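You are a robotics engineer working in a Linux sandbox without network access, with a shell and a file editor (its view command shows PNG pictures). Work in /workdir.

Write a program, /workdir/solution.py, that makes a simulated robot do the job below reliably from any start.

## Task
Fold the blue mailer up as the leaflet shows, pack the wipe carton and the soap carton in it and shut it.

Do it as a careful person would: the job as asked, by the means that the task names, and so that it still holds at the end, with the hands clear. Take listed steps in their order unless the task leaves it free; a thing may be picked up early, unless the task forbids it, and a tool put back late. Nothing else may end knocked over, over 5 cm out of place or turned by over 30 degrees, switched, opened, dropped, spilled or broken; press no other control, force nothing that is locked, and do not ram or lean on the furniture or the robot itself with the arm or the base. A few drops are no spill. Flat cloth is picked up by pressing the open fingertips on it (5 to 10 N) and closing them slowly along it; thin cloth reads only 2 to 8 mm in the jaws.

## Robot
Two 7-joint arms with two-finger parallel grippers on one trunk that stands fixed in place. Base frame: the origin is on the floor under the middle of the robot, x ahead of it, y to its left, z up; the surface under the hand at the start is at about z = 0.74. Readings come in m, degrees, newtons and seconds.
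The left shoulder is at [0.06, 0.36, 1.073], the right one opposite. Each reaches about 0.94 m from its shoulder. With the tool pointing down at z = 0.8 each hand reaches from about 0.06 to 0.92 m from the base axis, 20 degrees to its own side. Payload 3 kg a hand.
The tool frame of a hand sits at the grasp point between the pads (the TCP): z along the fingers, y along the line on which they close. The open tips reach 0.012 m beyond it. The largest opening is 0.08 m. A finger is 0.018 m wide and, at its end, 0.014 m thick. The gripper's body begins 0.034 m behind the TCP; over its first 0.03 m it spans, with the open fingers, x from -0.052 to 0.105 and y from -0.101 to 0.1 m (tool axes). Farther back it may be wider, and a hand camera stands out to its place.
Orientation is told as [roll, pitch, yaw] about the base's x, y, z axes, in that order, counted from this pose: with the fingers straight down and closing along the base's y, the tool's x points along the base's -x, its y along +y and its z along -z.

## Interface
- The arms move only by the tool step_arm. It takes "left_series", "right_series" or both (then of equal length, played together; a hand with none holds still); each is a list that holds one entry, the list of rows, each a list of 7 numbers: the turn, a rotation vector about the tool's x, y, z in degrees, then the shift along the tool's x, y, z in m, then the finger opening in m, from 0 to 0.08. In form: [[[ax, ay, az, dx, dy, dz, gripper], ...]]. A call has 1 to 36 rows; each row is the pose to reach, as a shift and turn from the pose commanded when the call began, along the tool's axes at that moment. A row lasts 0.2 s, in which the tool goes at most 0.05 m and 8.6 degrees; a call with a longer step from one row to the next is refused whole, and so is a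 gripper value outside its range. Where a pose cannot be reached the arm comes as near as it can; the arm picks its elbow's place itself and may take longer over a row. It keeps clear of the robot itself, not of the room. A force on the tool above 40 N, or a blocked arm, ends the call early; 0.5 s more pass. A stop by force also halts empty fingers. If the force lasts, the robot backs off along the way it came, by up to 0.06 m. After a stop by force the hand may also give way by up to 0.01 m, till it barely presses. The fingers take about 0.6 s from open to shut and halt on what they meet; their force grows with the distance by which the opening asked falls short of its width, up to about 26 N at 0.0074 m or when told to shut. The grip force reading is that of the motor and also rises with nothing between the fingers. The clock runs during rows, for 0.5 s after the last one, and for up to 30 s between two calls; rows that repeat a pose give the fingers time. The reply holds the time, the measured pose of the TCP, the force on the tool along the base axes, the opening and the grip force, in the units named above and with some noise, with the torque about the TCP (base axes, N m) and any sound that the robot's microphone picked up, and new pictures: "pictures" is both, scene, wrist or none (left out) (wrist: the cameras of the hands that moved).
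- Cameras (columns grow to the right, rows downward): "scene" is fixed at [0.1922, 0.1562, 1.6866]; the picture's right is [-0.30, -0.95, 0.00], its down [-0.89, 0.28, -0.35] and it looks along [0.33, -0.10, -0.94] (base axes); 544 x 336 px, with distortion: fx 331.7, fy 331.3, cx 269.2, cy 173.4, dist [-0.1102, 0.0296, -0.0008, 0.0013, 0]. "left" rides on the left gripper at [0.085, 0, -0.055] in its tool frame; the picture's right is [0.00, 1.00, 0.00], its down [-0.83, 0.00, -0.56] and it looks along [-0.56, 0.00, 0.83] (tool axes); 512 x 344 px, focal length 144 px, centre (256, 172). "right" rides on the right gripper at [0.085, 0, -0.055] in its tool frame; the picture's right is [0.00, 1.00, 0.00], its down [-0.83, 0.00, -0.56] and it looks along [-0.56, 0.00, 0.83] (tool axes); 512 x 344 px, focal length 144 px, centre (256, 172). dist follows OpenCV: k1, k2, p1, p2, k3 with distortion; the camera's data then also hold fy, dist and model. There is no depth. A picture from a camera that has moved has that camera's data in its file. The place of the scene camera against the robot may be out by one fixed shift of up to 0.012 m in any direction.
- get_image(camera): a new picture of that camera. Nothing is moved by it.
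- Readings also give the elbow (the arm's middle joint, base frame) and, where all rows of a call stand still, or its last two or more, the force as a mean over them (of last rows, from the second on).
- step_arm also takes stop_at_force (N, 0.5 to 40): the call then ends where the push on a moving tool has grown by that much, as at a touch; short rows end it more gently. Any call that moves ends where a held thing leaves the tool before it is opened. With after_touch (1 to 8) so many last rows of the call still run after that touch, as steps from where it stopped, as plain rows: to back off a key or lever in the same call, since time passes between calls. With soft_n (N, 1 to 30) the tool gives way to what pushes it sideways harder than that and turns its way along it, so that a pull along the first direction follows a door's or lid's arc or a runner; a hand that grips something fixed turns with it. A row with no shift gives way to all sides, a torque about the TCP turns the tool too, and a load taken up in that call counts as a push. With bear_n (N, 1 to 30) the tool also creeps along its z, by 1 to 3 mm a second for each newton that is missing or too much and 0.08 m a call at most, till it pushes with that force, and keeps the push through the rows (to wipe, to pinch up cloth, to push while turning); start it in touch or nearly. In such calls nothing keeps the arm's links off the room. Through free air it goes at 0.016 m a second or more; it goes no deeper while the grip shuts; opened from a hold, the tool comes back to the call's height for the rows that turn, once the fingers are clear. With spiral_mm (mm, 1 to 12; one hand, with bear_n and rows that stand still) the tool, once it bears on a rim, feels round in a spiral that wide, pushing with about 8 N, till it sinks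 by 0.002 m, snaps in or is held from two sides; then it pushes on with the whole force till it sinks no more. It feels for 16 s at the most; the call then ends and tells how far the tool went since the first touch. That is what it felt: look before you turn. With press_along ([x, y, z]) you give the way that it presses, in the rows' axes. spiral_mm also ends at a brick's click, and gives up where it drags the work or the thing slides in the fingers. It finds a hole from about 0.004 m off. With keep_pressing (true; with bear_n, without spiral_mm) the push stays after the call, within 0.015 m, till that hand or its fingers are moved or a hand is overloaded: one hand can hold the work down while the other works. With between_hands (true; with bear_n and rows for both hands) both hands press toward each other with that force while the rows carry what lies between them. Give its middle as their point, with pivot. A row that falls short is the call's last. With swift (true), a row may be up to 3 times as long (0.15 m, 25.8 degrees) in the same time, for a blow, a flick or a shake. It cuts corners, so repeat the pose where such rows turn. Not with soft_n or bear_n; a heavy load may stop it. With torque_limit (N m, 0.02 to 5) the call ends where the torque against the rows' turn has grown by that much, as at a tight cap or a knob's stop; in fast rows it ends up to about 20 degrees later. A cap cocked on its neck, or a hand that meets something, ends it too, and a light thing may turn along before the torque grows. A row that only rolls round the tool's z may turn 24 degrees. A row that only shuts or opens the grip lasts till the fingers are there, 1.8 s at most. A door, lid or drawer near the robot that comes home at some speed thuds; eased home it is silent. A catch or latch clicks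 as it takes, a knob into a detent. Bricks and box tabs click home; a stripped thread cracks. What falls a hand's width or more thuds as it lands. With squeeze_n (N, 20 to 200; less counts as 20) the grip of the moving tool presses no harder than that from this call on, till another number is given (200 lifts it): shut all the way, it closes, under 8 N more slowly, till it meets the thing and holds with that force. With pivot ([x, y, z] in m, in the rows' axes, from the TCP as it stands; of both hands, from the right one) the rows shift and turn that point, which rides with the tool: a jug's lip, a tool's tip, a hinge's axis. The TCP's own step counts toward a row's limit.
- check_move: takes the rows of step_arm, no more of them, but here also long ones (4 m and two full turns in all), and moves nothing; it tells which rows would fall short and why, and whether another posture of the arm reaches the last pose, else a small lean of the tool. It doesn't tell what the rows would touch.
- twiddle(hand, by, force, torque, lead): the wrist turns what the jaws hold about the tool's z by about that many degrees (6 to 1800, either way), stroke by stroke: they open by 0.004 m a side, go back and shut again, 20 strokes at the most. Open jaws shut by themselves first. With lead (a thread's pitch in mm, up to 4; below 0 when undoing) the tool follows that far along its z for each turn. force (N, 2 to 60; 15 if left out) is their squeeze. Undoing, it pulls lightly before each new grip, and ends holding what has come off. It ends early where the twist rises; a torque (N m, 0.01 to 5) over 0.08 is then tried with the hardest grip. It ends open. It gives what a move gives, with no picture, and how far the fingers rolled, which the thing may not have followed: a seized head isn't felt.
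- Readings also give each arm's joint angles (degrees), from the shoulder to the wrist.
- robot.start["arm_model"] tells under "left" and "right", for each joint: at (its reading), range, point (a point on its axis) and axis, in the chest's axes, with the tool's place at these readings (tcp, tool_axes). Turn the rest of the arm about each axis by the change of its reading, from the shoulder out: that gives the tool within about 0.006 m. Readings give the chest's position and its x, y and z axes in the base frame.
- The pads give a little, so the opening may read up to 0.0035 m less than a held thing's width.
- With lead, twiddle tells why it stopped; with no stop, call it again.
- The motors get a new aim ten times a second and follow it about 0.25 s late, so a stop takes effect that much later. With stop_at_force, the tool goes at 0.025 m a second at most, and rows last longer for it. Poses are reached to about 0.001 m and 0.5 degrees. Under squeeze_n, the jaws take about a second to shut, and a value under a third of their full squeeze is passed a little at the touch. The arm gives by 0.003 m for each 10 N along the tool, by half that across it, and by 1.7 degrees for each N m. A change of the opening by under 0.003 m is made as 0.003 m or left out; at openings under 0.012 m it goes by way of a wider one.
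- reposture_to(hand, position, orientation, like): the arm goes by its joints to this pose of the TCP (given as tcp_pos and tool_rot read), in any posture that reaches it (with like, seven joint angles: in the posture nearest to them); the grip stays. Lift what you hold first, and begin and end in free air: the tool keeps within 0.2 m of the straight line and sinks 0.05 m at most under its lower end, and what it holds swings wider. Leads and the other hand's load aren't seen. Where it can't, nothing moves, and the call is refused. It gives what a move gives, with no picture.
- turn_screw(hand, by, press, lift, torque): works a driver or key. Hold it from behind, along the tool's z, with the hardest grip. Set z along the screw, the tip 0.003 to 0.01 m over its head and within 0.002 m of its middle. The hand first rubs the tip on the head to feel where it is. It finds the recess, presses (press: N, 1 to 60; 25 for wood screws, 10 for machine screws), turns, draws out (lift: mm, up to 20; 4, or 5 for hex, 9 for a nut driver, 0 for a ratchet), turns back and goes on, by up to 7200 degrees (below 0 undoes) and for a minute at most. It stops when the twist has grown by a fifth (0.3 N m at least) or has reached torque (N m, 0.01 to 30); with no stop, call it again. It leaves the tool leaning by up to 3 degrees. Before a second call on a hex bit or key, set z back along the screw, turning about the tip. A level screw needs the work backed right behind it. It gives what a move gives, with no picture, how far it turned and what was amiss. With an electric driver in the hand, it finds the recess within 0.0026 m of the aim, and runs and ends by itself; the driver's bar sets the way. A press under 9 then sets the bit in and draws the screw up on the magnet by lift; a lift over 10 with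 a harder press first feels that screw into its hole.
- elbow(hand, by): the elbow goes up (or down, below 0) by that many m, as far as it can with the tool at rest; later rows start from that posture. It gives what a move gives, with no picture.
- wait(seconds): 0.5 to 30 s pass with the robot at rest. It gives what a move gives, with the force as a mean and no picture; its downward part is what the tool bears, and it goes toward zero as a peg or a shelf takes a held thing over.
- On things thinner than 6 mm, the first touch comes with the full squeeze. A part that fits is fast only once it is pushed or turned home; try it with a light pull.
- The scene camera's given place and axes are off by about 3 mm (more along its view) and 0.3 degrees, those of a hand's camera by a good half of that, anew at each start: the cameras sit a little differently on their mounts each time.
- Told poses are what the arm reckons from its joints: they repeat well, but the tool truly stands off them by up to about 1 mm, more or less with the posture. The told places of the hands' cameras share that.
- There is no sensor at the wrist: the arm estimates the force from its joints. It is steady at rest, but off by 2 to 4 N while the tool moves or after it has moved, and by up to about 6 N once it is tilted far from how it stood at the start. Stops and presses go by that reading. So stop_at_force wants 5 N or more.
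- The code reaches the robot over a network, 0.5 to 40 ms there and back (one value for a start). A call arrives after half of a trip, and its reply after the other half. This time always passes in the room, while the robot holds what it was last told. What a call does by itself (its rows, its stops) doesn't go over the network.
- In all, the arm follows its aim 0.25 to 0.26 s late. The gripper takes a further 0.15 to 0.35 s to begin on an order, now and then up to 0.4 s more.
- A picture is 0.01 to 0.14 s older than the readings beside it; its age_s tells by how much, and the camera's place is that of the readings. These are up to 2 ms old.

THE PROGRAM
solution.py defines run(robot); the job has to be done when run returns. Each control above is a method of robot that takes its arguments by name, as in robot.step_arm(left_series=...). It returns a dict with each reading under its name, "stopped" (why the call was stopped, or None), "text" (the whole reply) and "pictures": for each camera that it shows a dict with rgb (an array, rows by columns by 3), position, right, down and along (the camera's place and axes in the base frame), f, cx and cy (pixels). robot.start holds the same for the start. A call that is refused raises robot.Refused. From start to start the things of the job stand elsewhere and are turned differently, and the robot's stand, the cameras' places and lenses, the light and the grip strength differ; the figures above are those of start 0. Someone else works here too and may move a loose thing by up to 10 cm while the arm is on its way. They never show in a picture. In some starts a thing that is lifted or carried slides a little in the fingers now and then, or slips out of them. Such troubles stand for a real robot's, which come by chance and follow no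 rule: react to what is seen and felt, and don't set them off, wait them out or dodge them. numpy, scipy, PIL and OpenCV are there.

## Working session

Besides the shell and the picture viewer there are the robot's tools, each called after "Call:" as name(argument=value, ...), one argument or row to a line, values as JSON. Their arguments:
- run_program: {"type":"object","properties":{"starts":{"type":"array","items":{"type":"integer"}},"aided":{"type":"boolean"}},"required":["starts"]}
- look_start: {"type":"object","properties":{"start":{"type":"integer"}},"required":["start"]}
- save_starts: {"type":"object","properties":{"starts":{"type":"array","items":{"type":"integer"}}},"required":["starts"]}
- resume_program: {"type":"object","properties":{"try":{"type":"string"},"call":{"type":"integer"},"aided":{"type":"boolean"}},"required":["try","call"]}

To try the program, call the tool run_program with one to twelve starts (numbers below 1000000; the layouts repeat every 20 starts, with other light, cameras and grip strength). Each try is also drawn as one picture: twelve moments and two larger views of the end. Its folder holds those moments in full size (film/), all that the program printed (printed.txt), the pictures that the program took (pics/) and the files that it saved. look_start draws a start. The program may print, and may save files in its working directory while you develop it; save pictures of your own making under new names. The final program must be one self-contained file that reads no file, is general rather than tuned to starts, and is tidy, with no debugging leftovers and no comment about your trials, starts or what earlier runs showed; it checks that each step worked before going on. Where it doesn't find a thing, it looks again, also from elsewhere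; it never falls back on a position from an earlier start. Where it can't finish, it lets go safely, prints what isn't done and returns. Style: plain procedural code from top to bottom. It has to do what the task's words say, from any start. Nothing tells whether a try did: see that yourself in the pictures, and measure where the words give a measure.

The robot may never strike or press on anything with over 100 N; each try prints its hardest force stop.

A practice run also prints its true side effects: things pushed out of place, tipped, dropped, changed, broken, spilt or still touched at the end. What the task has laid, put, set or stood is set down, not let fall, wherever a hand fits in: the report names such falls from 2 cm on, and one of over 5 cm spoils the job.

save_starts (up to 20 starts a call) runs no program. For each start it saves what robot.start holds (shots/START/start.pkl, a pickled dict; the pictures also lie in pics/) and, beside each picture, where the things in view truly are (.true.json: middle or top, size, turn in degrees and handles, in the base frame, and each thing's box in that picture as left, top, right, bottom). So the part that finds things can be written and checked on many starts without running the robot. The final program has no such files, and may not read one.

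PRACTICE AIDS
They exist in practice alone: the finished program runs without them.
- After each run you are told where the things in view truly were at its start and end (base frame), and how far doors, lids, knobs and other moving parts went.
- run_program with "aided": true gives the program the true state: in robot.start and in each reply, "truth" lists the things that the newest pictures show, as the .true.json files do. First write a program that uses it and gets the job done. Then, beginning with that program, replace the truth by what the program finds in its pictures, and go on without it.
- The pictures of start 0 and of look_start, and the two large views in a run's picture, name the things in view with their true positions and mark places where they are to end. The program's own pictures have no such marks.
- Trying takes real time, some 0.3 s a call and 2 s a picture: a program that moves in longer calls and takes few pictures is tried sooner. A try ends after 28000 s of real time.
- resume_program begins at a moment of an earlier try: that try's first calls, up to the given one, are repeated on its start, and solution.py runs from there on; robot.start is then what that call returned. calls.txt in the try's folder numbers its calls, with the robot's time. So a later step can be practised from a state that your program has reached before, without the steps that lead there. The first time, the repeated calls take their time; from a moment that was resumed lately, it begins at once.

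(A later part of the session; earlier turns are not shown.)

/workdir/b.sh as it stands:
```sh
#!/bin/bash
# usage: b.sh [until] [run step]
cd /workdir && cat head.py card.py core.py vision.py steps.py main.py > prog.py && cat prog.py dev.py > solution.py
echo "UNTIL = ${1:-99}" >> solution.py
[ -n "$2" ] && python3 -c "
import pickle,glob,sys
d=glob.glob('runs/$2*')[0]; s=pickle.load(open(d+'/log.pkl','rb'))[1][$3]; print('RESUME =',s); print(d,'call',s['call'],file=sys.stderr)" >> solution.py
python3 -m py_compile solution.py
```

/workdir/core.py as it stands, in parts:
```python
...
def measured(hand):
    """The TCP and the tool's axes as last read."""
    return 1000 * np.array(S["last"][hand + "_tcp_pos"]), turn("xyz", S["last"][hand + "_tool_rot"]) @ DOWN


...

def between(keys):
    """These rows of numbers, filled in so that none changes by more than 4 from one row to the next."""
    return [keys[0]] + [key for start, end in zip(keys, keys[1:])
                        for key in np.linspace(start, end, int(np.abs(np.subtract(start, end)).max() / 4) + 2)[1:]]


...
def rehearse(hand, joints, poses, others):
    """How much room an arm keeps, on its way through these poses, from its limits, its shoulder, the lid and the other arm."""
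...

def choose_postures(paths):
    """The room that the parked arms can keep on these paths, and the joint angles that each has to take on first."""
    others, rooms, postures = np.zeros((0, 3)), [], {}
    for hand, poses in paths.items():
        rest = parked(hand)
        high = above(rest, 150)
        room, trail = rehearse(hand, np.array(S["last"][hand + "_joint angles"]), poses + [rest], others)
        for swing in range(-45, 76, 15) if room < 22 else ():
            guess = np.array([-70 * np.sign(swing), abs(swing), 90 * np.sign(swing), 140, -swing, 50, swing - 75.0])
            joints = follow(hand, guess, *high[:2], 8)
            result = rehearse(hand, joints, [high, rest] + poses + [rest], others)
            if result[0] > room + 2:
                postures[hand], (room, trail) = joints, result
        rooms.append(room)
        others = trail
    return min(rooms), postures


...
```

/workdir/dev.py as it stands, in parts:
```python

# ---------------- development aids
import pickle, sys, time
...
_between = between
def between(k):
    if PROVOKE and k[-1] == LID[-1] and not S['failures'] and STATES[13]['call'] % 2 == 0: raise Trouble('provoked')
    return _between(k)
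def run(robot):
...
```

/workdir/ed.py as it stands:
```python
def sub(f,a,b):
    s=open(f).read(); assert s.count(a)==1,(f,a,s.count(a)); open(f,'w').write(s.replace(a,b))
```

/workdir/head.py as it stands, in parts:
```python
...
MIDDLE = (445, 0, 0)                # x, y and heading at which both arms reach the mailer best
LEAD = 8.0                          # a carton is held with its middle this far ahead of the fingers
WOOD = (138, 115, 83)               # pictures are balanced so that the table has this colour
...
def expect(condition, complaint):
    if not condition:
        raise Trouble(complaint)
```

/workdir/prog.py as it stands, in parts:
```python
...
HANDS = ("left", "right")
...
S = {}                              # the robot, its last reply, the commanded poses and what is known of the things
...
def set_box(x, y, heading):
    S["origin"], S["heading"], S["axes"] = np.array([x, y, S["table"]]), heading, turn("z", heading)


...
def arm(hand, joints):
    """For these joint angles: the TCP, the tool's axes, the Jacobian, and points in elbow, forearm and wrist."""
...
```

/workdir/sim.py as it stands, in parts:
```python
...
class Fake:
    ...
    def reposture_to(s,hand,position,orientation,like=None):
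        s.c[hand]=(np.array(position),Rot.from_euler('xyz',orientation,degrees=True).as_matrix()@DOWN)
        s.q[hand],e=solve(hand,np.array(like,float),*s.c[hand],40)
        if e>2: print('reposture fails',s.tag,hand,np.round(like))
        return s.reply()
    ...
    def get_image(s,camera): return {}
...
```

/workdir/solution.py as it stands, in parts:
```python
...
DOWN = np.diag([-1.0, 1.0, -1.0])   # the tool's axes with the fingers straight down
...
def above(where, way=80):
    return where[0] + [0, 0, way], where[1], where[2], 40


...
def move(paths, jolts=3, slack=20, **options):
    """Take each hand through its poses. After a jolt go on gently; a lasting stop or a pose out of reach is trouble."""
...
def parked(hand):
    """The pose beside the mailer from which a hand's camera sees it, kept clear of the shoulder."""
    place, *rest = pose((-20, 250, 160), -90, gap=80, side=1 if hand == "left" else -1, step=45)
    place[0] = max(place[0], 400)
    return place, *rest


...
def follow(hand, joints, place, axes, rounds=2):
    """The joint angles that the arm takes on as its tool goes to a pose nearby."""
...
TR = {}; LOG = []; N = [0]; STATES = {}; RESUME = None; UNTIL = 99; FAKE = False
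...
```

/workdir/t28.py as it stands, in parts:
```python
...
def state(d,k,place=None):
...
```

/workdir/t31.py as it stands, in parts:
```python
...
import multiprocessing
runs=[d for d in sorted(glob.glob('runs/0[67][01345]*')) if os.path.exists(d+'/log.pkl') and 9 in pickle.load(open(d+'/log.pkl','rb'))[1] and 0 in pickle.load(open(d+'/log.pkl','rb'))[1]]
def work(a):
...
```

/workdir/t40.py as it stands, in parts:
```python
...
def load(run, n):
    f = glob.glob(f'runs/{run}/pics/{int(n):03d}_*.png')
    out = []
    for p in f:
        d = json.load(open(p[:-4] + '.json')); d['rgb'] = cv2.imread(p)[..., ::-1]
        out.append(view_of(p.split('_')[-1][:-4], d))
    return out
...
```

```bash
cd /workdir && sed -n 1,30p t28.py | cut -c1-260; cat > t44.py <<'EOF'
from t28 import *
d = 'runs/080_start409'; state(d, 8); set_box(426.7, -18.6, 3.6)
for a, b in (([144, 51, -130, 149, 38, 74, -97], [12, -32, 8, 151, 5, 61, -69]), ([134, 54, -130, 150, 40, 76, -111], [-97, 69, 123, 148, -51, 89, -33]), ([-93, 74, 122, 147, -54, 93, -29], [8, -34, 5, 153, 3, 61, -79])):
    print()
    for q in np.linspace(a, b, 9):
        p, ax, _, bulk = arm('left', q); f = lambda x: ((x - S['origin']) @ S['axes']).round()
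        print(f(p), 'z', (ax[:, 2] @ S['axes']).round(2), 'y', (ax[:, 1] @ S['axes']).round(2), 'wrist', f(bulk[2]), 'elbow', f(bulk[0]))
EOF
python3 t44.py
```

```text
"""rehearsal scores of every candidate posture"""
import os; os.environ['OMP_NUM_THREADS']=os.environ['OPENBLAS_NUM_THREADS']='1'
import pickle,glob,sys,numpy as np,types
src=open('prog.py').read().replace("rooms.append(min(","rooms.append(MIN(joints,")
why=[]
def MIN(j,*a): why.append((min(a),'L46oesdaxyz'[int(np.argmin(a))],j)); return min(a)
exec(src)
np.set_printoptions(precision=0,suppress=True,linewidth=200)
class Got(Exception): pass
def grab(paths): raise Got(paths)
def state(d,k,place=None):
    L,ST=pickle.load(open(d+'/log.pkl','rb')); st=ST[k]; name=STEPS[k][1].__name__
    e=next(e for e in L if e['n']>st['call'] and not any(w.startswith(('centre','slide')) for w in e['w']))
    prev=[x for x in L if x['n']<e['n']][-1]
    n=int(d.split('start')[1])
    S.update(robot=types.SimpleNamespace(start=pickle.load(open('shots/%d/start.pkl'%(n%20),'rb'))),last=prev['r'],table=740.,angles=st['angles'],failures=0,clicks=0,cartons={})
    S['seen']=dict(st['angles']); S['seen'].setdefault('tuck',0)
    set_box(*(place if place is not None else (*e['o'][:2],np.degrees(np.arctan2(e['a'][1,0],e['a'][0,0])))))
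    for h in HANDS: S[h]=(*measured(h),80)
def paths_of(k):
    g=globals(); keep=g['get_ready'],g['centre_mailer']; g['get_ready']=grab; g['centre_mailer']=lambda:None
    try: STEPS[k][1](*STEPS[k][2])
    except Got as x: return x.args[0]
    finally: g['get_ready'],g['centre_mailer']=keep
if __name__=='__main__':
    d=glob.glob('runs/%s*'%sys.argv[1])[0]; k=int(sys.argv[2]); state(d,k); P=paths_of(k); print(box_place())
    hand=list(P)[0]; poses=P[hand]; rest=parked(hand); high=above(rest,150); o=np.zeros((0,3))
    def show(t,j,ps):
        why.clear(); r=rehearse(hand,j,ps,o)[0]; m=min(why,key=lambda w:w[0]); J=np.array([w[2] for w in why])
        print(t,j,'%.1f'%r,'%.0f'%m[0],m[1],m[2],'maxstep',np.abs(np.diff(J,axis=0)).max())

[-12. 251. 319.] z [-0.  0. -1.] y [ 1.  0. -0.] wrist [-98. 238. 527.] elbow [-488.  234.  573.]
[-17. 293. 223.] z [-0.  0. -1.] y [ 1.  0. -0.] wrist [-44. 252. 443.] elbow [-404.  214.  594.]
[-45. 312. 154.] z [-0.  0. -1.] y [ 1.  0. -0.] wrist [-20. 270. 373.] elbow [-331.  228.  610.]
[-74. 302. 118.] z [-1.  0. -1.] y [ 1.  0. -1.] wrist [-16. 278. 333.] elbow [-280.  267.  625.]
[-87. 275. 116.] z [-1.  0. -1.] y [ 1.  0. -1.] wrist [-18. 277. 330.] elbow [-258.  321.  638.]
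[-79. 246. 145.] z [-1. -0. -1.] y [ 1. -0. -1.] wrist [-21. 276. 361.] elbow [-267.  375.  650.]
[-54. 231. 197.] z [-0. -0. -1.] y [ 1. -0. -0.] wrist [-31. 279. 415.] elbow [-308.  417.  658.]
[-28. 234. 260.] z [-0. -0. -1.] y [ 1. -0. -0.] wrist [-54. 285. 477.] elbow [-370.  434.  657.]
[ -8. 251. 322.] z [-0. -0. -1.] y [ 1.  0. -0.] wrist [-90. 281. 529.] elbow [-440.  416.  644.]

[  0. 307. 320.] z [-0. -0. -1.] y [ 1. -0. -0.] wrist [-82. 280. 528.] elbow [-465.  203.  562.]
[-37. 416. 200.] z [-0.  0. -1.] y [ 1.  0. -0.] wrist [-15. 297. 390.] elbow [-347.  133.  520.]
[-142.  501.  113.] z [-1.  0. -0.] y [ 1.  1. -1.] wrist [-10. 362. 231.] elbow [-217.  134.  474.]
[-269.  511.   62.] z [-1.  0.  0.] y [ 0.  1. -1.] wrist [-80. 396. 101.] elbow [-112.  192.  435.]
[-359.  444.   40.] z [-1.  0.  0.] y [-0.  0. -1.] wrist [-155.  348.   39.] elbow [-47. 286. 412.]
[-368.  331.   42.] z [-1.  1.  0.] y [-0.  0. -1.] wrist [-157.  255.   69.] elbow [-25. 399. 410.]
[-278.  232.   79.] z [-1.  0. -0.] y [ 0. -0. -1.] wrist [-80. 213. 185.] elbow [-53. 520. 428.]
[-125.  215.  169.] z [-1.  0. -1.] y [ 1. -0. -1.] wrist [-10. 272. 354.] elbow [-143.  627.  458.]
[ -2. 306. 318.] z [-0.  0. -1.] y [ 1. -0. -0.] wrist [-42. 381. 526.] elbow [-290.  683.  488.]

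[  1. 304. 320.] z [-0. -0. -1.] y [ 1. -0. -0.] wrist [-36. 382. 528.] elbow [-269.  692.  462.]
[-49. 256. 226.] z [-0.  0. -1.] y [ 1. -0. -0.] wrist [-15. 301. 443.] elbow [-205.  639.  510.]
[-97. 255. 156.] z [-0.  0. -1.] y [ 1. -0. -1.] wrist [-19. 257. 367.] elbow [-168.  570.  552.]
[-122.  282.  116.] z [-1.  0. -1.] y [ 1. -0. -1.] wrist [-27. 247. 317.] elbow [-162.  498.  587.]
[-119.  315.  106.] z [-1.  1. -1.] y [ 1. -0. -1.] wrist [-28. 256. 304.] elbow [-185.  433.  618.]
[-92. 337. 125.] z [-1.  0. -1.] y [ 1.  0. -1.] wrist [-26. 270. 329.] elbow [-234.  385.  641.]
[-54. 339. 169.] z [-0.  0. -1.] y [ 1.  0. -0.] wrist [-30. 281. 385.] elbow [-303.  362.  655.]
[-20. 323. 236.] z [-0.  0. -1.] y [ 1.  0. -0.] wrist [-51. 294. 457.] elbow [-380.  372.  656.]
[ -2. 298. 319.] z [-0.  0. -1.] y [ 1. -0. -0.] wrist [-87. 319. 527.] elbow [-450.  415.  641.]
```

```bash
cd /workdir && ./b.sh && cat >> solution.py <<'EOF'

_carry2 = carry_out
def carry_out(what, *a):
    if what != 'roll the left wall': return _carry2(what, *a)
    rng = np.random.default_rng(N[0]); hand = 'left'
    for height in (260, 150):
        hits, refused, times = [], 0, []
        for k in range(48):
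            swing = (-45, 60, -45, 0)[k % 4]
            p, *rest = above(parked(hand), height); high = (p + np.r_[rng.uniform(-4, 4, 2), 0], *rest)
            joints = follow(hand, np.array([-70 * np.sign(swing), abs(swing), 90 * np.sign(swing), 140, -swing, 50, swing - 75.0]), *high[:2], 8)
            move({hand: [high]}); t = S['last']['t']
            before = 1000 * np.array(TR['blue mailer']['centre'])
            try: S['last'] = S['robot'].reposture_to(hand=hand, position=(high[0] / 1000).tolist(), like=joints.tolist(), orientation=Rot.from_matrix(high[1] @ DOWN).as_euler('xyz', degrees=True).tolist())
            except S['robot'].Refused: refused += 1; continue
            times.append(S['last']['t'] - t)
            S['robot'].get_image(camera='right')
            m = TR['blue mailer']; d = 1000 * np.array(m['centre']) - before
            if np.linalg.norm(d) > 2.5:
                hits.append((k, swing, d[:2].round().tolist())); set_box(*(before + d)[:2], m['yaw'] + 90)
                if S['origin'][0] < 340: break
        print(height, 'swings', k + 1, 'hits', hits, 'refused', refused, 'time', np.percentile(times, [0, 50, 100]))
    raise SystemError
EOF
```

```text
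(no output)
```

Call:
run_program(
  starts=[418,409,407,411],
  aided=true,
)

```text
start 418: the program ran to its end; ended at 1243 s after 531 calls; force stops 0; side effects: none; picture: runs/081_start418/film.png
truly, at the start (base frame, m): blue mailer middle [0.419, 0.086, 0.741], turned -104.0 degrees; wipe carton middle [0.641, 0.312, 0.749], turned 44.0 degrees; blue mailer inside top [0.423, 0.085, 0.743], turned -104.0 degrees; soap carton middle [0.57, -0.183, 0.749], turned 164.0 degrees; blue mailer left inner wall middle [0.468, 0.284, 0.741], turned to 0.0 degrees (shut 90.0, open 0.0); blue mailer left wall top middle [0.46, 0.251, 0.741], turned to 0.0 degrees (shut 90.0, open 0.0); yellow t-shirt middle [0.521, 0.499, 0.772], its own corners (two of the hem, then the upper outer ends) [[0.442, 0.495, 0.741], [0.514, 0.503, 0.741], [0.57, 0.401, 0.741], [0.466, 0.576, 0.741]], the middle of its top edge [0.605, 0.477, 0.745], 20% lying open; blue mailer left outer wall middle [0.451, 0.217, 0.741], turned to 0.0 degrees (shut 90.0, open 0.0); blue mailer left front ear middle [0.358, 0.233, 0.741], turned to -0.0 degrees (shut 90.0, open 0.0); blue mailer left back ear middle [0.541, 0.188, 0.741], turned to 0.0 degrees (shut 90.0, open 0.0); blue mailer right lid wing middle [0.577, -0.072, 0.742], turned to 0.0 degrees (shut 90.0, open 0.0); mailer leaflet middle [0.839, 0.063, 0.873], turned -91.0 degrees; blue mailer tuck flap middle [0.691, 0.019, 0.742], turned to -0.0 degrees (shut 90.0, open 0.0); blue mailer left lid wing middle [0.632, 0.152, 0.742], turned to 0.0 degrees (shut 90.0, open 0.0); blue mailer lid middle [0.603, 0.04, 0.742], turned to 0.0 degrees (shut 90.0, open 0.0); blue mailer right back ear middle [0.48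, -0.062, 0.741], turned to 0.0 degrees (shut 90.0, open 0.0)
truly, at the end (base frame, m): blue mailer middle [0.434, -0.021, 0.741], turned -98.0 degrees; wipe carton middle [0.641, 0.312, 0.749], turned 44.0 degrees; blue mailer inside top [0.438, -0.021, 0.743], turned -98.0 degrees; soap carton middle [0.57, -0.183, 0.749], turned 164.0 degrees; blue mailer right lid wing middle [0.479, -0.144, 0.868], turned to 1.1 degrees (shut 90.0, open 0.0); blue mailer right wall top middle [0.42, -0.12, 0.805], turned to 88.4 degrees (shut 90.0, open 0.0); blue mailer right outer wall middle [0.42, -0.124, 0.773], turned to 89.6 degrees (shut 90.0, open 0.0); blue mailer right inner wall middle [0.421, -0.116, 0.774], turned to 90.9 degrees (shut 90.0, open 0.0); blue mailer tuck flap middle [0.492, -0.029, 0.957], turned to 0.5 degrees (shut 90.0, open 0.0); blue mailer lid middle [0.495, -0.029, 0.867], turned to 1.4 degrees (shut 90.0, open 0.0); blue mailer back wall middle [0.497, -0.03, 0.773], turned to 90.3 degrees (shut 90.0, open 0.0); blue mailer left lid wing middle [0.511, 0.085, 0.868], turned to 0.0 degrees (shut 90.0, open 0.0); blue mailer front wall middle [0.369, -0.012, 0.773], turned to 87.9 degrees (shut 90.0, open 0.0); blue mailer left inner wall middle [0.462, 0.181, 0.742], turned to 0.1 degrees (shut 90.0, open 0.0); blue mailer left front ear middle [0.412, 0.087, 0.773], turned to 81.5 degrees (shut 90.0, open 0.0); blue mailer left back ear middle [0.483, 0.077, 0.772], turned to 82.9 degrees (shut 90.0, open 0.0)
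truly, parts that move: blue mailer left inner wall turns from 90 (shut) to 0 (open) degrees: 0 at the start, 0 to 0.3 on the way, 0.1 at the end; blue mailer left wall top turns from 90 (shut) to 0 (open) degrees: 0 at the start, -0.3 to 0 on the way, -0.1 at the end; blue mailer left outer wall turns from 90 (shut) to 0 (open) degrees: 0 at the start, 0 to 0.9 on the way, 0.7 at the end; blue mailer left front ear turns from 90 (shut) to 0 (open) degrees: -0 at the start, -13.9 to 143.5 on the way, 81.5 at the end; blue mailer left back ear turns from 90 (shut) to 0 (open) degrees: 0 at the start, -1.2 to 143.5 on the way, 82.9 at the end; blue mailer right lid wing turns from 90 (shut) to 0 (open) degrees: 0 at the start, 0 to 7.1 on the way, 1.1 at the end; blue mailer tuck flap turns from 90 (shut) to 0 (open) degrees: -0 at the start, -0.3 to 3.9 on the way, 0.5 at the end; blue mailer left lid wing turns from 90 (shut) to 0 (open) degrees: 0 at the start, 0 to 0 on the way, 0 at the end
Trying to raise the back wall: it found no way there; nothing moved
 !150 stopped in row 17 (left hand): the arm was blocked (arm near the robot's body)
Trying to fold the left ears: stopped in row 17 (left hand): the arm was blocked (arm near the robot's body); the commanded pose is now the measured one
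260 swings 48 hits [] refused 0 time [ 0.8  7.9 10.9]
 !479 the left wrist leant on something, up to 32 N
 !527 the left forearm leant on something, up to 15 N stopped (left hand): the arm was blocked (forearm on something outside)
 !529 the left forearm leant on something, up to 7 N
 !530 the left forearm leant on something, up to 7 N
150 swings 48 hits [(30, -45, [0.0, -63.0])] refused 0 time [ 3.  6. 10.]

start 409: the program ran to its end; ended at 854 s after 377 calls; force stops 0; side effects: none; picture: runs/081_start409/film.png
truly, at the start (base frame, m): blue mailer middle [0.39, 0.02, 0.741], turned -96.0 degrees; wipe carton middle [0.553, 0.263, 0.749], turned 18.0 degrees; blue mailer inside top [0.394, 0.019, 0.743], turned -96.0 degrees; soap carton middle [0.586, -0.223, 0.749], turned 156.0 degrees; blue mailer left inner wall middle [0.413, 0.222, 0.741], turned to 0.0 degrees (shut 90.0, open 0.0); yellow t-shirt middle [0.521, 0.45, 0.772], its own corners (two of the hem, then the upper outer ends) [[0.442, 0.445, 0.741], [0.514, 0.454, 0.741], [0.57, 0.351, 0.741], [0.466, 0.526, 0.741]], the middle of its top edge [0.605, 0.427, 0.745], 20% lying open; blue mailer left wall top middle [0.409, 0.188, 0.741], turned to 0.0 degrees (shut 90.0, open 0.0); blue mailer left back ear middle [0.498, 0.137, 0.741], turned to 0.0 degrees (shut 90.0, open 0.0); blue mailer left outer wall middle [0.405, 0.154, 0.741], turned to 0.0 degrees (shut 90.0, open 0.0); blue mailer right lid wing middle [0.566, -0.117, 0.741], turned to 0.0 degrees (shut 90.0, open 0.0); blue mailer right back ear middle [0.469, -0.119, 0.741], turned to 0.0 degrees (shut 90.0, open 0.0); blue mailer left lid wing middle [0.592, 0.113, 0.741], turned to 0.0 degrees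 (shut 90.0, open 0.0); blue mailer left front ear middle [0.311, 0.158, 0.741], turned to -0.0 degrees (shut 90.0, open 0.0); blue mailer lid middle [0.578, -0.002, 0.741], turned to -0.0 degrees (shut 90.0, open 0.0); blue mailer tuck flap middle [0.668, -0.012, 0.741], turned to -0.0 degrees (shut 90.0, open 0.0); blue mailer right inner wall middle [0.367, -0.183, 0.741], turned to 0.0 degrees (shut 90.0, open 0.0)
truly, at the end (base frame, m): blue mailer middle [0.329, 0.019, 0.741], turned -49.0 degrees; wipe carton middle [0.553, 0.263, 0.749], turned 18.0 degrees; blue mailer inside top [0.332, 0.021, 0.743], turned -49.0 degrees; soap carton middle [0.586, -0.223, 0.749], turned 156.0 degrees; blue mailer tuck flap middle [0.374, 0.058, 0.957], turned to 1.3 degrees (shut 90.0, open 0.0); blue mailer right wall top middle [0.395, -0.057, 0.805], turned to 88.3 degrees (shut 90.0, open 0.0); blue mailer right lid wing middle [0.452, -0.027, 0.868], turned to 1.0 degrees (shut 90.0, open 0.0); blue mailer right outer wall middle [0.397, -0.059, 0.773], turned to 89.6 degrees (shut 90.0, open 0.0); blue mailer right inner wall middle [0.393, -0.054, 0.774], turned to 91.0 degrees (shut 90.0, open 0.0); blue mailer left lid wing middle [0.3, 0.146, 0.868], turned to -0.0 degrees (shut 90.0, open 0.0); blue mailer lid middle [0.376, 0.06, 0.867], turned to 1.3 degrees (shut 90.0, open 0.0); blue mailer front wall middle [0.28, -0.024, 0.773], turned to 87.9 degrees (shut 90.0, open 0.0); blue mailer left back ear middle [0.287, 0.12, 0.772], turned to 81.5 degrees (shut 90.0, open 0.0); blue mailer back wall middle [0.377, 0.061, 0.773], turned to 90.1 degrees (shut 90.0, open 0.0); yellow t-shirt middle [0.521, 0.45, 0.772], its own corners (two of the hem, then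 the upper outer ends) [[0.442, 0.445, 0.741], [0.514, 0.454, 0.741], [0.57, 0.351, 0.741], [0.466, 0.526, 0.741]], the middle of its top edge [0.605, 0.427, 0.745], 20% lying open; blue mailer left front ear middle [0.233, 0.073, 0.773], turned to 81.6 degrees (shut 90.0, open 0.0)
truly, parts that move: blue mailer left inner wall turns from 90 (shut) to 0 (open) degrees: 0 at the start, 0 to 0.3 on the way, 0.1 at the end; blue mailer left wall top turns from 90 (shut) to 0 (open) degrees: 0 at the start, -0.3 to 0 on the way, -0 at the end; blue mailer left back ear turns from 90 (shut) to 0 (open) degrees: 0 at the start, -2.9 to 143.1 on the way, 81.5 at the end; blue mailer left outer wall turns from 90 (shut) to 0 (open) degrees: 0 at the start, 0 to 0.9 on the way, 0.1 at the end; blue mailer right lid wing turns from 90 (shut) to 0 (open) degrees: 0 at the start, 0 to 6.9 on the way, 1 at the end; blue mailer right back ear turns from 90 (shut) to 0 (open) degrees: 0 at the start, -1.2 to 144 on the way, 89.6 at the end; blue mailer left lid wing turns from 90 (shut) to 0 (open) degrees: 0 at the start, 0 to 0 on the way, -0 at the end; blue mailer left front ear turns from 90 (shut) to 0 (open) degrees: -0 at the start, -16.4 to 143.3 on the way, 81.6 at the end
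260 swings 48 hits [] refused 0 time [ 4.5  7.4 11.9]
150 swings 3 hits [(2, -45, [-111.0, 14.0])] refused 0 time [ 4.9  8.5 10.1]

start 407: the program ran to its end; ended at 1173 s after 495 calls; force stops 0; side effects: none; picture: runs/081_start407/film.png
truly, at the start (base frame, m): blue mailer middle [0.411, 0.022, 0.741], turned -90.0 degrees; wipe carton middle [0.592, 0.223, 0.749], turned -19.0 degrees; blue mailer inside top [0.415, 0.022, 0.743], turned -90.0 degrees; soap carton middle [0.639, -0.241, 0.749], turned 6.0 degrees; mailer leaflet middle [0.832, -0.052, 0.873], turned -91.0 degrees; blue mailer right lid wing middle [0.602, -0.093, 0.741], turned to 0.0 degrees (shut 90.0, open 0.0); yellow t-shirt middle [0.521, 0.4, 0.772], its own corners (two of the hem, then the upper outer ends) [[0.442, 0.395, 0.741], [0.514, 0.404, 0.741], [0.57, 0.301, 0.741], [0.466, 0.476, 0.741]], the middle of its top edge [0.605, 0.377, 0.745], 20% lying open; blue mailer right back ear middle [0.505, -0.106, 0.741], turned to 0.0 degrees (shut 90.0, open 0.0); blue mailer tuck flap middle [0.691, 0.022, 0.741], turned to -0.0 degrees (shut 90.0, open 0.0); blue mailer lid middle [0.601, 0.022, 0.741], turned to 0.0 degrees (shut 90.0, open 0.0); blue mailer left back ear middle [0.505, 0.151, 0.741], turned to 0.0 degrees (shut 90.0, open 0.0); blue mailer left lid wing middle [0.602, 0.138, 0.741], turned to 0.0 degrees (shut 90.0, open 0.0); blue mailer left inner wall middle [0.411, 0.226, 0.741], turned to 0.0 degrees (shut 90.0, open 0.0); blue mailer right inner wall middle [0.411, -0.182, 0.741], turned to 0.0 degrees (shut 90.0, open 0.0); blue mailer right wall top middle [0.411, -0.148, 0.741], turned to 0.0 degrees (shut 90.0, open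 0.0); blue mailer left wall top middle [0.411, 0.192, 0.741], turned to 0.0 degrees (shut 90.0, open 0.0)
truly, at the end (base frame, m): blue mailer middle [0.451, -0.011, 0.741], turned -89.0 degrees; wipe carton middle [0.592, 0.223, 0.749], turned -19.0 degrees; blue mailer inside top [0.455, -0.011, 0.743], turned -89.0 degrees; soap carton middle [0.639, -0.241, 0.749], turned 6.0 degrees; blue mailer right lid wing middle [0.513, -0.126, 0.868], turned to 1.1 degrees (shut 90.0, open 0.0); blue mailer right wall top middle [0.452, -0.111, 0.805], turned to 88.7 degrees (shut 90.0, open 0.0); blue mailer right outer wall middle [0.452, -0.114, 0.773], turned to 89.5 degrees (shut 90.0, open 0.0); blue mailer right front ear middle [0.415, -0.111, 0.773], turned to 89.5 degrees (shut 90.0, open 0.0); blue mailer right inner wall middle [0.452, -0.107, 0.774], turned to 90.7 degrees (shut 90.0, open 0.0); blue mailer right back ear middle [0.489, -0.11, 0.773], turned to 89.5 degrees (shut 90.0, open 0.0); blue mailer left lid wing middle [0.511, 0.105, 0.868], turned to 0.0 degrees (shut 90.0, open 0.0); blue mailer tuck flap middle [0.504, -0.01, 0.957], turned to -0.8 degrees (shut 90.0, open 0.0); blue mailer lid middle [0.512, -0.01, 0.867], turned to 7.6 degrees (shut 90.0, open 0.0); blue mailer front wall middle [0.386, -0.011, 0.773], turned to 87.9 degrees (shut 90.0, open 0.0); blue mailer back wall middle [0.516, -0.01, 0.773], turned to 87.5 degrees (shut 90.0, open 0.0); blue mailer left front ear middle [0.413, 0.093, 0.773], turned to 81.2 degrees (shut 90.0, open 0.0)
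truly, parts that move: blue mailer right lid wing turns from 90 (shut) to 0 (open) degrees: 0 at the start, 0 to 6.4 on the way, 1.1 at the end; blue mailer right back ear turns from 90 (shut) to 0 (open) degrees: 0 at the start, -1.3 to 144.2 on the way, 89.5 at the end; blue mailer tuck flap turns from 90 (shut) to 0 (open) degrees: -0 at the start, -0.8 to 1.9 on the way, -0.8 at the end; blue mailer lid turns from 90 (shut) to 0 (open) degrees: 0 at the start, -7.5 to 13 on the way, 7.6 at the end; blue mailer left back ear turns from 90 (shut) to 0 (open) degrees: 0 at the start, -2.9 to 142.9 on the way, 81.3 at the end; blue mailer left lid wing turns from 90 (shut) to 0 (open) degrees: 0 at the start, 0 to 0.1 on the way, 0 at the end; blue mailer left inner wall turns from 90 (shut) to 0 (open) degrees: 0 at the start, 0 to 0.3 on the way, 0.1 at the end; blue mailer right inner wall turns from 90 (shut) to 0 (open) degrees: 0 at the start, 0 to 111.3 on the way, 90.7 at the end
260 swings 48 hits [] refused 0 time [ 4.8  8.3 10.2]
150 swings 48 hits [] refused 0 time [ 4.6  7.1 10.1]

start 411: the program ran to its end; ended at 1149 s after 483 calls; force stops 0; side effects: none; picture: runs/081_start411/film.png
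truly, at the start (base frame, m): blue mailer middle [0.474, 0.008, 0.741], turned -95.0 degrees; wipe carton middle [0.648, 0.214, 0.749], turned -17.0 degrees; blue mailer inside top [0.478, 0.007, 0.743], turned -95.0 degrees; soap carton middle [0.648, -0.253, 0.749], turned 167.0 degrees; blue mailer right lid wing middle [0.653, -0.126, 0.741], turned to 0.0 degrees (shut 90.0, open 0.0); blue mailer right back ear middle [0.556, -0.129, 0.741], turned to 0.0 degrees (shut 90.0, open 0.0); blue mailer left back ear middle [0.58, 0.127, 0.741], turned to 0.0 degrees (shut 90.0, open 0.0); blue mailer right inner wall middle [0.455, -0.196, 0.741], turned to 0.0 degrees (shut 90.0, open 0.0); blue mailer right wall top middle [0.458, -0.161, 0.741], turned to 0.0 degrees (shut 90.0, open 0.0); blue mailer left lid wing middle [0.675, 0.104, 0.741], turned to 0.0 degrees (shut 90.0, open 0.0); blue mailer left inner wall middle [0.494, 0.211, 0.741], turned to 0.0 degrees (shut 90.0, open 0.0); blue mailer right outer wall middle [0.461, -0.127, 0.741], turned to 0.0 degrees (shut 90.0, open 0.0); blue mailer left wall top middle [0.491, 0.177, 0.741], turned to 0.0 degrees (shut 90.0, open 0.0); yellow t-shirt middle [0.571, 0.4, 0.772], its own corners (two of the hem, then the upper outer ends) [[0.492, 0.395, 0.741], [0.564, 0.404, 0.741], [0.62, 0.301, 0.741], [0.516, 0.476, 0.741]], the middle of its top edge [0.655, 0.377, 0.745], 20% lying open; blue mailer left outer wall middle [0.487, 0.142, 0.741], turned to 0.0 degrees (shut 90.0, open 0.0); mailer leaflet middle [0.881, -0.06, 0.873], turned -93.0 degrees
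truly, at the end (base frame, m): blue mailer middle [0.389, -0.051, 0.741], turned -93.0 degrees; wipe carton middle [0.648, 0.214, 0.749], turned -17.0 degrees; blue mailer inside top [0.393, -0.051, 0.743], turned -93.0 degrees; soap carton middle [0.648, -0.253, 0.749], turned 167.0 degrees; blue mailer right lid wing middle [0.445, -0.169, 0.868], turned to 0.0 degrees (shut 90.0, open 0.0); blue mailer right wall top middle [0.385, -0.151, 0.805], turned to 88.6 degrees (shut 90.0, open 0.0); blue mailer right outer wall middle [0.385, -0.154, 0.773], turned to 89.6 degrees (shut 90.0, open 0.0); blue mailer right inner wall middle [0.385, -0.147, 0.774], turned to 90.8 degrees (shut 90.0, open 0.0); blue mailer tuck flap middle [0.446, -0.053, 0.957], turned to 3.5 degrees (shut 90.0, open 0.0); blue mailer lid middle [0.45, -0.053, 0.867], turned to 1.2 degrees (shut 90.0, open 0.0); blue mailer back wall middle [0.453, -0.054, 0.773], turned to 90.8 degrees (shut 90.0, open 0.0); blue mailer left lid wing middle [0.455, 0.062, 0.868], turned to 1.1 degrees (shut 90.0, open 0.0); blue mailer front wall middle [0.324, -0.048, 0.773], turned to 87.9 degrees (shut 90.0, open 0.0); blue mailer left inner wall middle [0.399, 0.153, 0.742], turned to 0.1 degrees (shut 90.0, open 0.0); blue mailer left front ear middle [0.358, 0.055, 0.773], turned to 81.8 degrees (shut 90.0, open 0.0); blue mailer left back ear middle [0.429, 0.051, 0.771], turned to 82.2 degrees (shut 90.0, open 0.0)
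truly, parts that move: blue mailer right lid wing turns from 90 (shut) to 0 (open) degrees: 0 at the start, 0 to 0 on the way, 0 at the end; blue mailer right back ear turns from 90 (shut) to 0 (open) degrees: 0 at the start, -1.2 to 143.6 on the way, 89.6 at the end; blue mailer left back ear turns from 90 (shut) to 0 (open) degrees: 0 at the start, -2.9 to 144.3 on the way, 82.2 at the end; blue mailer right inner wall turns from 90 (shut) to 0 (open) degrees: 0 at the start, 0 to 111.1 on the way, 90.8 at the end; blue mailer right wall top turns from 90 (shut) to 0 (open) degrees: 0 at the start, -0.4 to 94.2 on the way, 88.6 at the end; blue mailer left lid wing turns from 90 (shut) to 0 (open) degrees: 0 at the start, 0 to 5.6 on the way, 1.1 at the end; blue mailer left inner wall turns from 90 (shut) to 0 (open) degrees: 0 at the start, 0 to 0.4 on the way, 0.1 at the end; blue mailer right outer wall turns from 90 (shut) to 0 (open) degrees: 0 at the start, 0 to 90 on the way, 89.6 at the end
260 swings 48 hits [] refused 0 time [ 5.   8.5 10.6]
 !353 the left wrist leant on something, up to 13 N stopped (left hand): the arm was blocked (hand on something outside)
 !355 the left wrist leant on something, up to 11 N
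 !356 the left wrist leant on something, up to 12 N
150 swings 48 hits [(4, -45, [0.0, 0.0]), (5, 60, [19.0, -1.0]), (25, 60, [-68.0, -56.0])] refused 0 time [ 3.4  6.8 10.7]
```

```bash
cd /workdir && python3 - <<'EOF'
import pickle, numpy as np
np.set_printoptions(precision=0, suppress=True, linewidth=200)
L, ST = pickle.load(open('runs/081_start418/log.pkl', 'rb'))
print({k: v['call'] for k, v in ST.items()})
for e in L:
    if 125 <= e['n'] <= 175: print(e['n'], e['name'][:4], e['w'][-1], np.array(e['r']['left_joint angles']), np.array(e['k'].get('like', [])), e['k'].get('hand', ''), 1000 * np.array(e['r']['left_elbow']))
import glob
D = []
for d in sorted(glob.glob('runs/0[78]*/log.pkl')):
    L, ST = pickle.load(open(d, 'rb'))
    for e in L:
        if e['name'] == 'reposture_to':
            x = np.abs(np.subtract(e['r'][e['k']['hand'] + '_joint angles'], e['k']['like'])).max(); D.append(x)
            if x > 25: print(d[5:17], e['n'], np.array(e['k']['like']), np.array(e['r'][e['k']['hand'] + '_joint angles']))
print(len(D), np.percentile(D, [50, 90, 99, 100]))
EOF
```

```text
{0: 4, 1: 35, 2: 51, 3: 93, 4: 133, 5: 175, 6: 193}
126 step crease_back_wall:781 [ 21.  15.  12. 114.  -4.  51.  36.] []  [ 205.  286. 1356.]
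127 step crease_back_wall:781 [ 29.  -0.  22. 154.  -8.  24.  59.] []  [ 109.  297. 1390.]
128 step crease_back_wall:781 [ 20.  21.  11. 108.  -5.  52.  34.] []  [ 233.  281. 1338.]
129 step crease_back_wall:781 [ 19.  16.  12. 103.  -3.  61.  34.] []  [ 209.  289. 1355.]
130 step look:1168 [ 12. -15.   1. 163.   0.  32. -77.] []  [  56.  360. 1400.]
135 step fold_ears:807 [ 11. -34.   2. 152.   1.  61. -77.] []  [ -45.  378. 1382.]
137 repo fold_ears:807 [-102.   62.  125.  148.  -46.   82.  -36.] [-102.   61.  126.  149.  -46.   82.  -37.] left [  74.  625. 1263.]
139 step fold_ears:807 [-97.  55. 101. 157. -65.  62. -31.] []  [ 111.  618. 1266.]
140 step fold_ears:808 [-97.  55. 101. 157. -65.  62. -31.] []  [ 110.  619. 1266.]
143 step fold_ears:808 [-97.  55. 101. 157. -65.  62. -31.] []  [ 110.  619. 1266.]
144 step fold_ears:808 [-97.  55. 101. 157. -65.  62. -31.] []  [ 110.  619. 1266.]
145 step fold_ears:808 [-97.  55. 101. 157. -65.  62. -31.] []  [ 110.  619. 1266.]
148 step fold_ears:809 [-40.  65.  69. 134. -88.  54.  80.] []  [ 339.  494. 1178.]
149 step fold_ears:809 [-39.  66.  68. 132. -89.  53.  80.] []  [ 344.  488. 1172.]
150 step fold_ears:810 [-48.   3.  74. 170. -31.   5.  32.] []  [ 146.  337. 1387.]
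151 step get_clear:210 [-48.   3.  74. 170. -31.   5.  33.] []  [ 146.  337. 1387.]
152 step get_clear:213 [-100.   64.  121.  150.  -51.   81.  -34.] []  [  86.  633. 1250.]
153 step get_clear:213 [-100.   64.  121.  151.  -51.   81.  -34.] []  [  86.  633. 1251.]
154 step look:1168 [-96.  58. 101. 157. -67.  66. -30.] []  [ 115.  628. 1252.]
158 step fold_ears:808 [-96.  58. 101. 157. -67.  66. -30.] []  [ 115.  628. 1252.]
161 step fold_ears:808 [-96.  58. 101. 157. -67.  66. -30.] []  [ 115.  628. 1252.]
162 step fold_ears:808 [-96.  58. 101. 157. -67.  66. -30.] []  [ 115.  628. 1252.]
163 step fold_ears:808 [-96.  58. 101. 157. -67.  66. -30.] []  [ 115.  628. 1252.]
166 step fold_ears:809 [-42.  70.  71. 134. -91.  59.  81.] []  [ 340.  507. 1154.]
167 step fold_ears:809 [-40.  71.  70. 132. -92.  58.  80.] []  [ 345.  500. 1149.]
168 step fold_ears:810 [  -8.   20.   27.  153. -121.    9.  114.] []  [ 242.  347. 1344.]
169 step fold_ears:812 [-22.  35.  48. 141. -42.  30.  52.] []  [ 292.  387. 1302.]
170 step fold_ears:812 [-28.  25.  39. 154. -51.   7.  60.] []  [ 253.  406. 1332.]
171 step fold_ears:813 [-76.  21.  88. 160. -34.  20.  44.] []  [ 168.  450. 1368.]
172 step look:1168 [-100.   46.  104.  158.  -59.   55.  -34.] []  [ 102.  584. 1307.]
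081_start409 277 [-96.  59. 137. 136. -36.  94. -29.] [ 85. -60. -44. 136. -37.  94. -28.]
081_start411 353 [ 131.   56. -125.  146.   44.   79. -112.] [  79.   22.  -44.  127.  -41.  110. -101.]
081_start418 527 [ 128.   51. -120.  141.   44.   76. -115.] [  31.   36.   -4.   99.  -35.  149. -102.]
904 [  1.   2.   4. 182.]
```

```bash
cd /workdir && grep -l "def get_ready" *.py | head; python3 - <<'EOF'
from ed import sub
import re
s = open('core.py').read()
i = s.index('def choose_postures'); j = s.index('# ------', i) if '# ------' in s[i:] else len(s)
print(repr(s[j - 60:j + 20]))
new = '''def posture(hand, swing):
    """The joint angles of an arm that waits high beside the mailer with its elbow swung round by this angle."""
    guess = np.array([-70 * np.sign(swing), abs(swing), 90 * np.sign(swing), 140, -swing, 50, swing - 75.0])
    for height in (150, ALOFT):
        guess = follow(hand, guess, *above(parked(hand), height)[:2], 8)
    return guess


def choose_postures(paths):
    """The room that the parked arms can keep on these paths, and the joint angles that each has to take on first."""
    others, rooms, postures = np.zeros((0, 3)), [], {}
    for hand, poses in paths.items():
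        rest = parked(hand)
        room, trail = rehearse(hand, np.array(S["last"][hand + "_joint angles"]), poses + [rest], others)
        for swing in range(-45, 76, 15) if room < 22 else ():
            joints = posture(hand, swing)
            result = rehearse(hand, joints, [rest] + poses + [rest], others)
            if result[0] > room + 2:
                postures[hand], (room, trail) = joints, result
        rooms.append(room)
        others = trail
    return min(rooms), postures


def get_ready(paths):
    """Where the way through these poses needs it, swing an arm's elbow round, high above the table.

    It goes in short hops, since on a long one the arm picks a way of its own, which may lead through the lid."""
    room, postures = choose_postures(paths)
    expect(room > -30, "the arms have no room for it")
    for hand, goal in postures.items():
        move({hand: [above(parked(hand), ALOFT)]})
        start = np.array(S["last"][hand + "_joint angles"])
        for joints in between([start, posture(hand, 0), goal] if abs(goal - start).max() > 190 else [start, goal], 50)[1:]:
            place, axes = arm(hand, joints)[:2]
            reply = S["last"] = S["robot"].reposture_to(hand=hand, position=(place / 1000).tolist(), like=joints.tolist(),
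                                                        orientation=Rot.from_matrix(axes @ DOWN).as_euler("xyz", degrees=True).tolist())
            S[hand] = (*(measured(hand) if reply["stopped"] else (place, axes)), S[hand][2])
            expect(not reply["stopped"], reply["stopped"])
        move({hand: [parked(hand)]})
'''
tail = s[i:j]; k = len(tail.rstrip('\n'))
open('core.py', 'w').write(s[:i] + new.rstrip('\n') + tail[k:] + s[j:])
sub('core.py', '''def between(keys):
    """These rows of numbers, filled in so that none changes by more than 4 from one row to the next."""''', '''def between(keys, most=4):
    """These rows of numbers, filled in so that none changes by more than `most` from one row to the next."""''')
sub('core.py', '.max() / 4) + 2)[1:]]', '.max() / most) + 2)[1:]]')
sub('head.py', 'LEAD = 8.0 ', 'ALOFT = 260                         # an arm changes its posture this far above its parking place\nLEAD = 8.0 ')
sub('dev.py', 'def between(k):', 'def between(k, *a):')
sub('dev.py', 'return _between(k)', 'return _between(k, *a)')
EOF
timeout 280 python3 t31.py '[0,2,4,5,6,7,10,11,12,13]' 0 2>&1 | grep -v '^    ' ; ./b.sh; echo NEW; timeout 280 python3 t31.py '[0,2,4,5,6,7,10,11,12,13]' 0 2>&1 | grep -v '^    '
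```

```text
core.py
prog.py
solution.py
'egrees=True).tolist())\n        move({hand: [parked(hand)]})\n'
multiprocessing.pool.RemoteTraceback: 
"""
Traceback (most recent call last):
  File "/workdir/t31.py", line 7, in work
  File "/workdir/t28.py", line 12, in state
KeyError: 10
"""

The above exception was the direct cause of the following exception:

Traceback (most recent call last):
  File "/workdir/t31.py", line 14, in <module>
KeyError: 10
NEW
multiprocessing.pool.RemoteTraceback: 
"""
Traceback (most recent call last):
  File "/workdir/t31.py", line 7, in work
  File "/workdir/t28.py", line 12, in state
KeyError: 10
"""

The above exception was the direct cause of the following exception:

Traceback (most recent call last):
  File "/workdir/t31.py", line 14, in <module>
KeyError: 10
```

```bash
cd /workdir && sed -i "s#runs/0\[67\]\[01345\]\*#runs/07[57]*#; s#and 9 in pickle#and 13 in pickle#" t31.py && cp old/prog_19of20.py prog.py && timeout 250 python3 t31.py '[0,2,4,5,6,7,10,11,12,13]' 0 2>&1 | grep -v '^    ' ; ./b.sh; echo NEW; timeout 250 python3 t31.py '[0,2,4,5,6,7,10,11,12,13]' 0 2>&1 | grep -v '^    '
cat > t44.py <<'EOF'
from t28 import *
d = 'runs/080_start409'; state(d, 8)
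for place in ((430, 0, 0), (440, 170, -38), (520, -40, 12), (380, -20, -20)):
    set_box(*place)
    for hand in HANDS:
        P = [posture(hand, s) for s in range(-45, 76, 15)]; low, near, sink, back = 999, 999, 0, 999
        if place[0] == 430: print(hand, *P, sep='\n  ')
        for a, b in product(P, P):
            K = between([a, posture(hand, 0), b] if abs(a - b).max() > 190 else [a, b], 50)
            for x, y in zip(K, K[1:]):
                Z = []
                for q in np.linspace(x, y, 6):
                    p, ax, _, bulk = arm(hand, q); Z.append(p[2])
                    pts = np.vstack([p + np.array(list(product((-52, 105), (-101, 101), (-34, -100)))) @ ax.T, p + 12 * ax[:, 2]])
                    l = (pts - S['origin']) @ S['axes']; low = min(low, l[:, 2].min()); back = min(back, pts[:, 0].min())
                    near = min(near, np.linalg.norm(np.maximum(np.abs(l - [64, 0, 100]) - [0, 146, 70], 0), axis=1).min(), np.linalg.norm(np.maximum(np.abs(l - [64, 0, 100]) - [0, 90, 145], 0), axis=1).min())
                sink = max(sink, min(Z[0], Z[-1]) - min(Z))
        print(place, hand, 'lowest %.0f nearest lid %.0f sink %.0f min x %.0f' % (low, near, sink, back))
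EOF
python3 t44.py
```

```text
0 raise the front wall 18 [ 5.  6. 21. 23. 29.]
2 raise the back wall 18 [22. 23. 24. 27. 38.]
4 fold the left ears 18 [ 4.  6. 12. 18. 22.]
5 fold the right ears 18 [12. 12. 17. 19. 25.]
6 roll the right wall 18 [22. 23. 28. 29. 34.]
7 roll the left wall 18 [17. 18. 22. 22. 30.]
10 bend the tuck flap 18 [23. 23. 24. 25. 29.]
11 bend the left wing 18 [22. 22. 24. 25. 27.]
12 bend the right wing 18 [22. 23. 23. 25. 26.]
13 shut the lid 18 [23. 23. 24. 29. 40.]
NEW
0 raise the front wall 18 [-1.  4. 21. 22. 29.]
2 raise the back wall 18 [22. 23. 24. 27. 37.]
4 fold the left ears 18 [ 4.  5. 12. 18. 22.]
5 fold the right ears 18 [12. 12. 17. 19. 23.]
6 roll the right wall 18 [22. 23. 28. 29. 34.]
7 roll the left wall 18 [17. 18. 22. 22. 30.]
10 bend the tuck flap 18 [23. 23. 24. 25. 29.]
11 bend the left wing 18 [22. 22. 24. 25. 27.]
12 bend the right wing 18 [22. 23. 23. 25. 27.]
13 shut the lid 18 [23. 23. 24. 29. 40.]
left
  [ 131.   57. -135.  134.   36.   93. -109.]
  [ 136.   53. -138.  135.   33.   90. -105.]
  [ 138.   52. -138.  135.   32.   89. -104.]
  [  9. -35.   6. 137.   4.  78. -76.]
  [-113.   46.  143.  136.  -26.   85.  -47.]
  [-110.   48.  142.  136.  -27.   86.  -46.]
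  [-103.   52.  138.  135.  -32.   89.  -41.]
  [-96.  58. 135. 134. -37.  93. -36.]
  [-88.  64. 133. 133. -42.  98. -31.]
(430, 0, 0) left lowest 132 nearest lid 12 sink 24 min x 279
right
  [ 131.   57. -135.  134.   36.   93. -109.]
  [ 137.   53. -138.  135.   33.   90. -105.]
  [ 138.   52. -138.  135.   32.   89. -104.]
  [  9. -35.   7. 137.   4.  78. -76.]
  [-113.   46.  143.  136.  -26.   85.  -47.]
  [-110.   48.  142.  136.  -27.   86.  -46.]
  [-103.   52.  138.  135.  -32.   89.  -41.]
  [-95.  57. 135. 134. -37.  93. -36.]
  [-88.  64. 133. 133. -42.  98. -31.]
(430, 0, 0) right lowest 132 nearest lid 12 sink 24 min x 279
(440, 170, -38) left lowest 175 nearest lid 37 sink 23 min x 456
(440, 170, -38) right lowest 155 nearest lid 25 sink 13 min x 231
(520, -40, 12) left lowest 159 nearest lid 36 sink 22 min x 320
(520, -40, 12) right lowest 199 nearest lid 10 sink 21 min x 426
(380, -20, -20) left lowest 152 nearest lid 6 sink 24 min x 307
(380, -20, -20) right lowest 121 nearest lid 57 sink 24 min x 264
```

```bash
cd /workdir && python3 - <<'EOF'
from ed import sub
sub('head.py', 'ALOFT = 260                         # an arm changes its posture this far above its parking place\n', '')
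sub('core.py', '''def posture(hand, swing):
    """The joint angles of an arm that waits high beside the mailer with its elbow swung round by this angle."""
    guess = np.array([-70 * np.sign(swing), abs(swing), 90 * np.sign(swing), 140, -swing, 50, swing - 75.0])
    for height in (150, ALOFT):
        guess = follow(hand, guess, *above(parked(hand), height)[:2], 8)
    return guess
''', '''def aloft(hand):
    """The pose, well clear of the lid, at which an arm changes its posture."""
    place, *rest = parked(hand)
    return place + [0, 60 if hand == "left" else -60, 270], *rest


def posture(hand, swing):
    """The joint angles of an arm that is aloft with its elbow swung round by this angle."""
    joints = np.array([-70 * np.sign(swing), abs(swing), 90 * np.sign(swing), 140, -swing, 50, swing - 75.0])
    for where in (above(parked(hand), 150), aloft(hand)):
        joints = follow(hand, joints, *where[:2], 8)
    return joints
''')
sub('core.py', "move({hand: [above(parked(hand), ALOFT)]})", "move({hand: [aloft(hand)]})")
EOF
./b.sh; python3 t44.py | grep -v '^  \['; timeout 250 python3 t31.py '[0,2,4,5,6,7,10,11,12,13]' 0 2>&1 | grep -v '^    '; timeout 100 python3 t31.py '[0,4]' 0
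```

```text
left
(430, 0, 0) left lowest 124 nearest lid 18 sink 24 min x 294
right
(430, 0, 0) right lowest 125 nearest lid 18 sink 24 min x 294
(440, 170, -38) left lowest 176 nearest lid 46 sink 23 min x 458
(440, 170, -38) right lowest 152 nearest lid 73 sink 21 min x 233
(520, -40, 12) left lowest 159 nearest lid 48 sink 24 min x 321
(520, -40, 12) right lowest 197 nearest lid 34 sink 22 min x 431
(380, -20, -20) left lowest 145 nearest lid 24 sink 25 min x 321
(380, -20, -20) right lowest 129 nearest lid 74 sink 24 min x 264
0 raise the front wall 18 [ 1.  8. 21. 23. 30.]
2 raise the back wall 18 [22. 23. 24. 27. 37.]
4 fold the left ears 18 [ 5.  6. 12. 18. 22.]
5 fold the right ears 18 [12. 12. 17. 19. 26.]
6 roll the right wall 18 [22. 23. 27. 29. 34.]
7 roll the left wall 18 [17. 17. 22. 22. 30.]
10 bend the tuck flap 18 [23. 23. 25. 26. 30.]
11 bend the left wing 18 [22. 22. 24. 25. 27.]
12 bend the right wing 18 [22. 23. 23. 26. 27.]
13 shut the lid 18 [23. 23. 24. 29. 40.]
0 raise the front wall 18 [ 1.  8. 21. 23. 30.]
    1 [440. 170. -38.] l -2L [ 104.   15. -120.  110.   13.   78. -147.] r 21e [-76.  37. 130. 123. -28.  84.  12.] 075_start312
    9 [433. 154. -25.] l -8L [ 113.   27. -133.  120.   19.   80. -142.] r 8a [-84.  43. 134. 127. -29.  86.  -4.] 077_start320
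    11 [432. 149. -29.] l 6L [ 102.   30. -124.  117.   25.   82. -149.] r 12e [-75.  48. 130. 126. -35.  90.   7.] 077_start326
    17 [419.  86. -14.] r 24o  l 13a [-110.   56.  130.  128.  -39.   95.  -71.] 075_start318
4 fold the left ears 18 [ 5.  6. 12. 18. 22.]
    5 [434.  32.   1.] l 1s [-106.   63.  136.  134.  -39.   99.  -45.] r 26e  077_start320
    6 [436.  30.   1.] l 2s [-106.   63.  136.  134.  -39.   98.  -45.] r 34e  075_start318
    10 [425.  -1.   3.] l 6s [-103.   63.  137.  135.  -37.   98.  -38.] r 31s  075_start309
    11 [445.  30.  -1.] l 7s [-104.   61.  134.  132.  -40.   98.  -48.] r 286  077_start326
```

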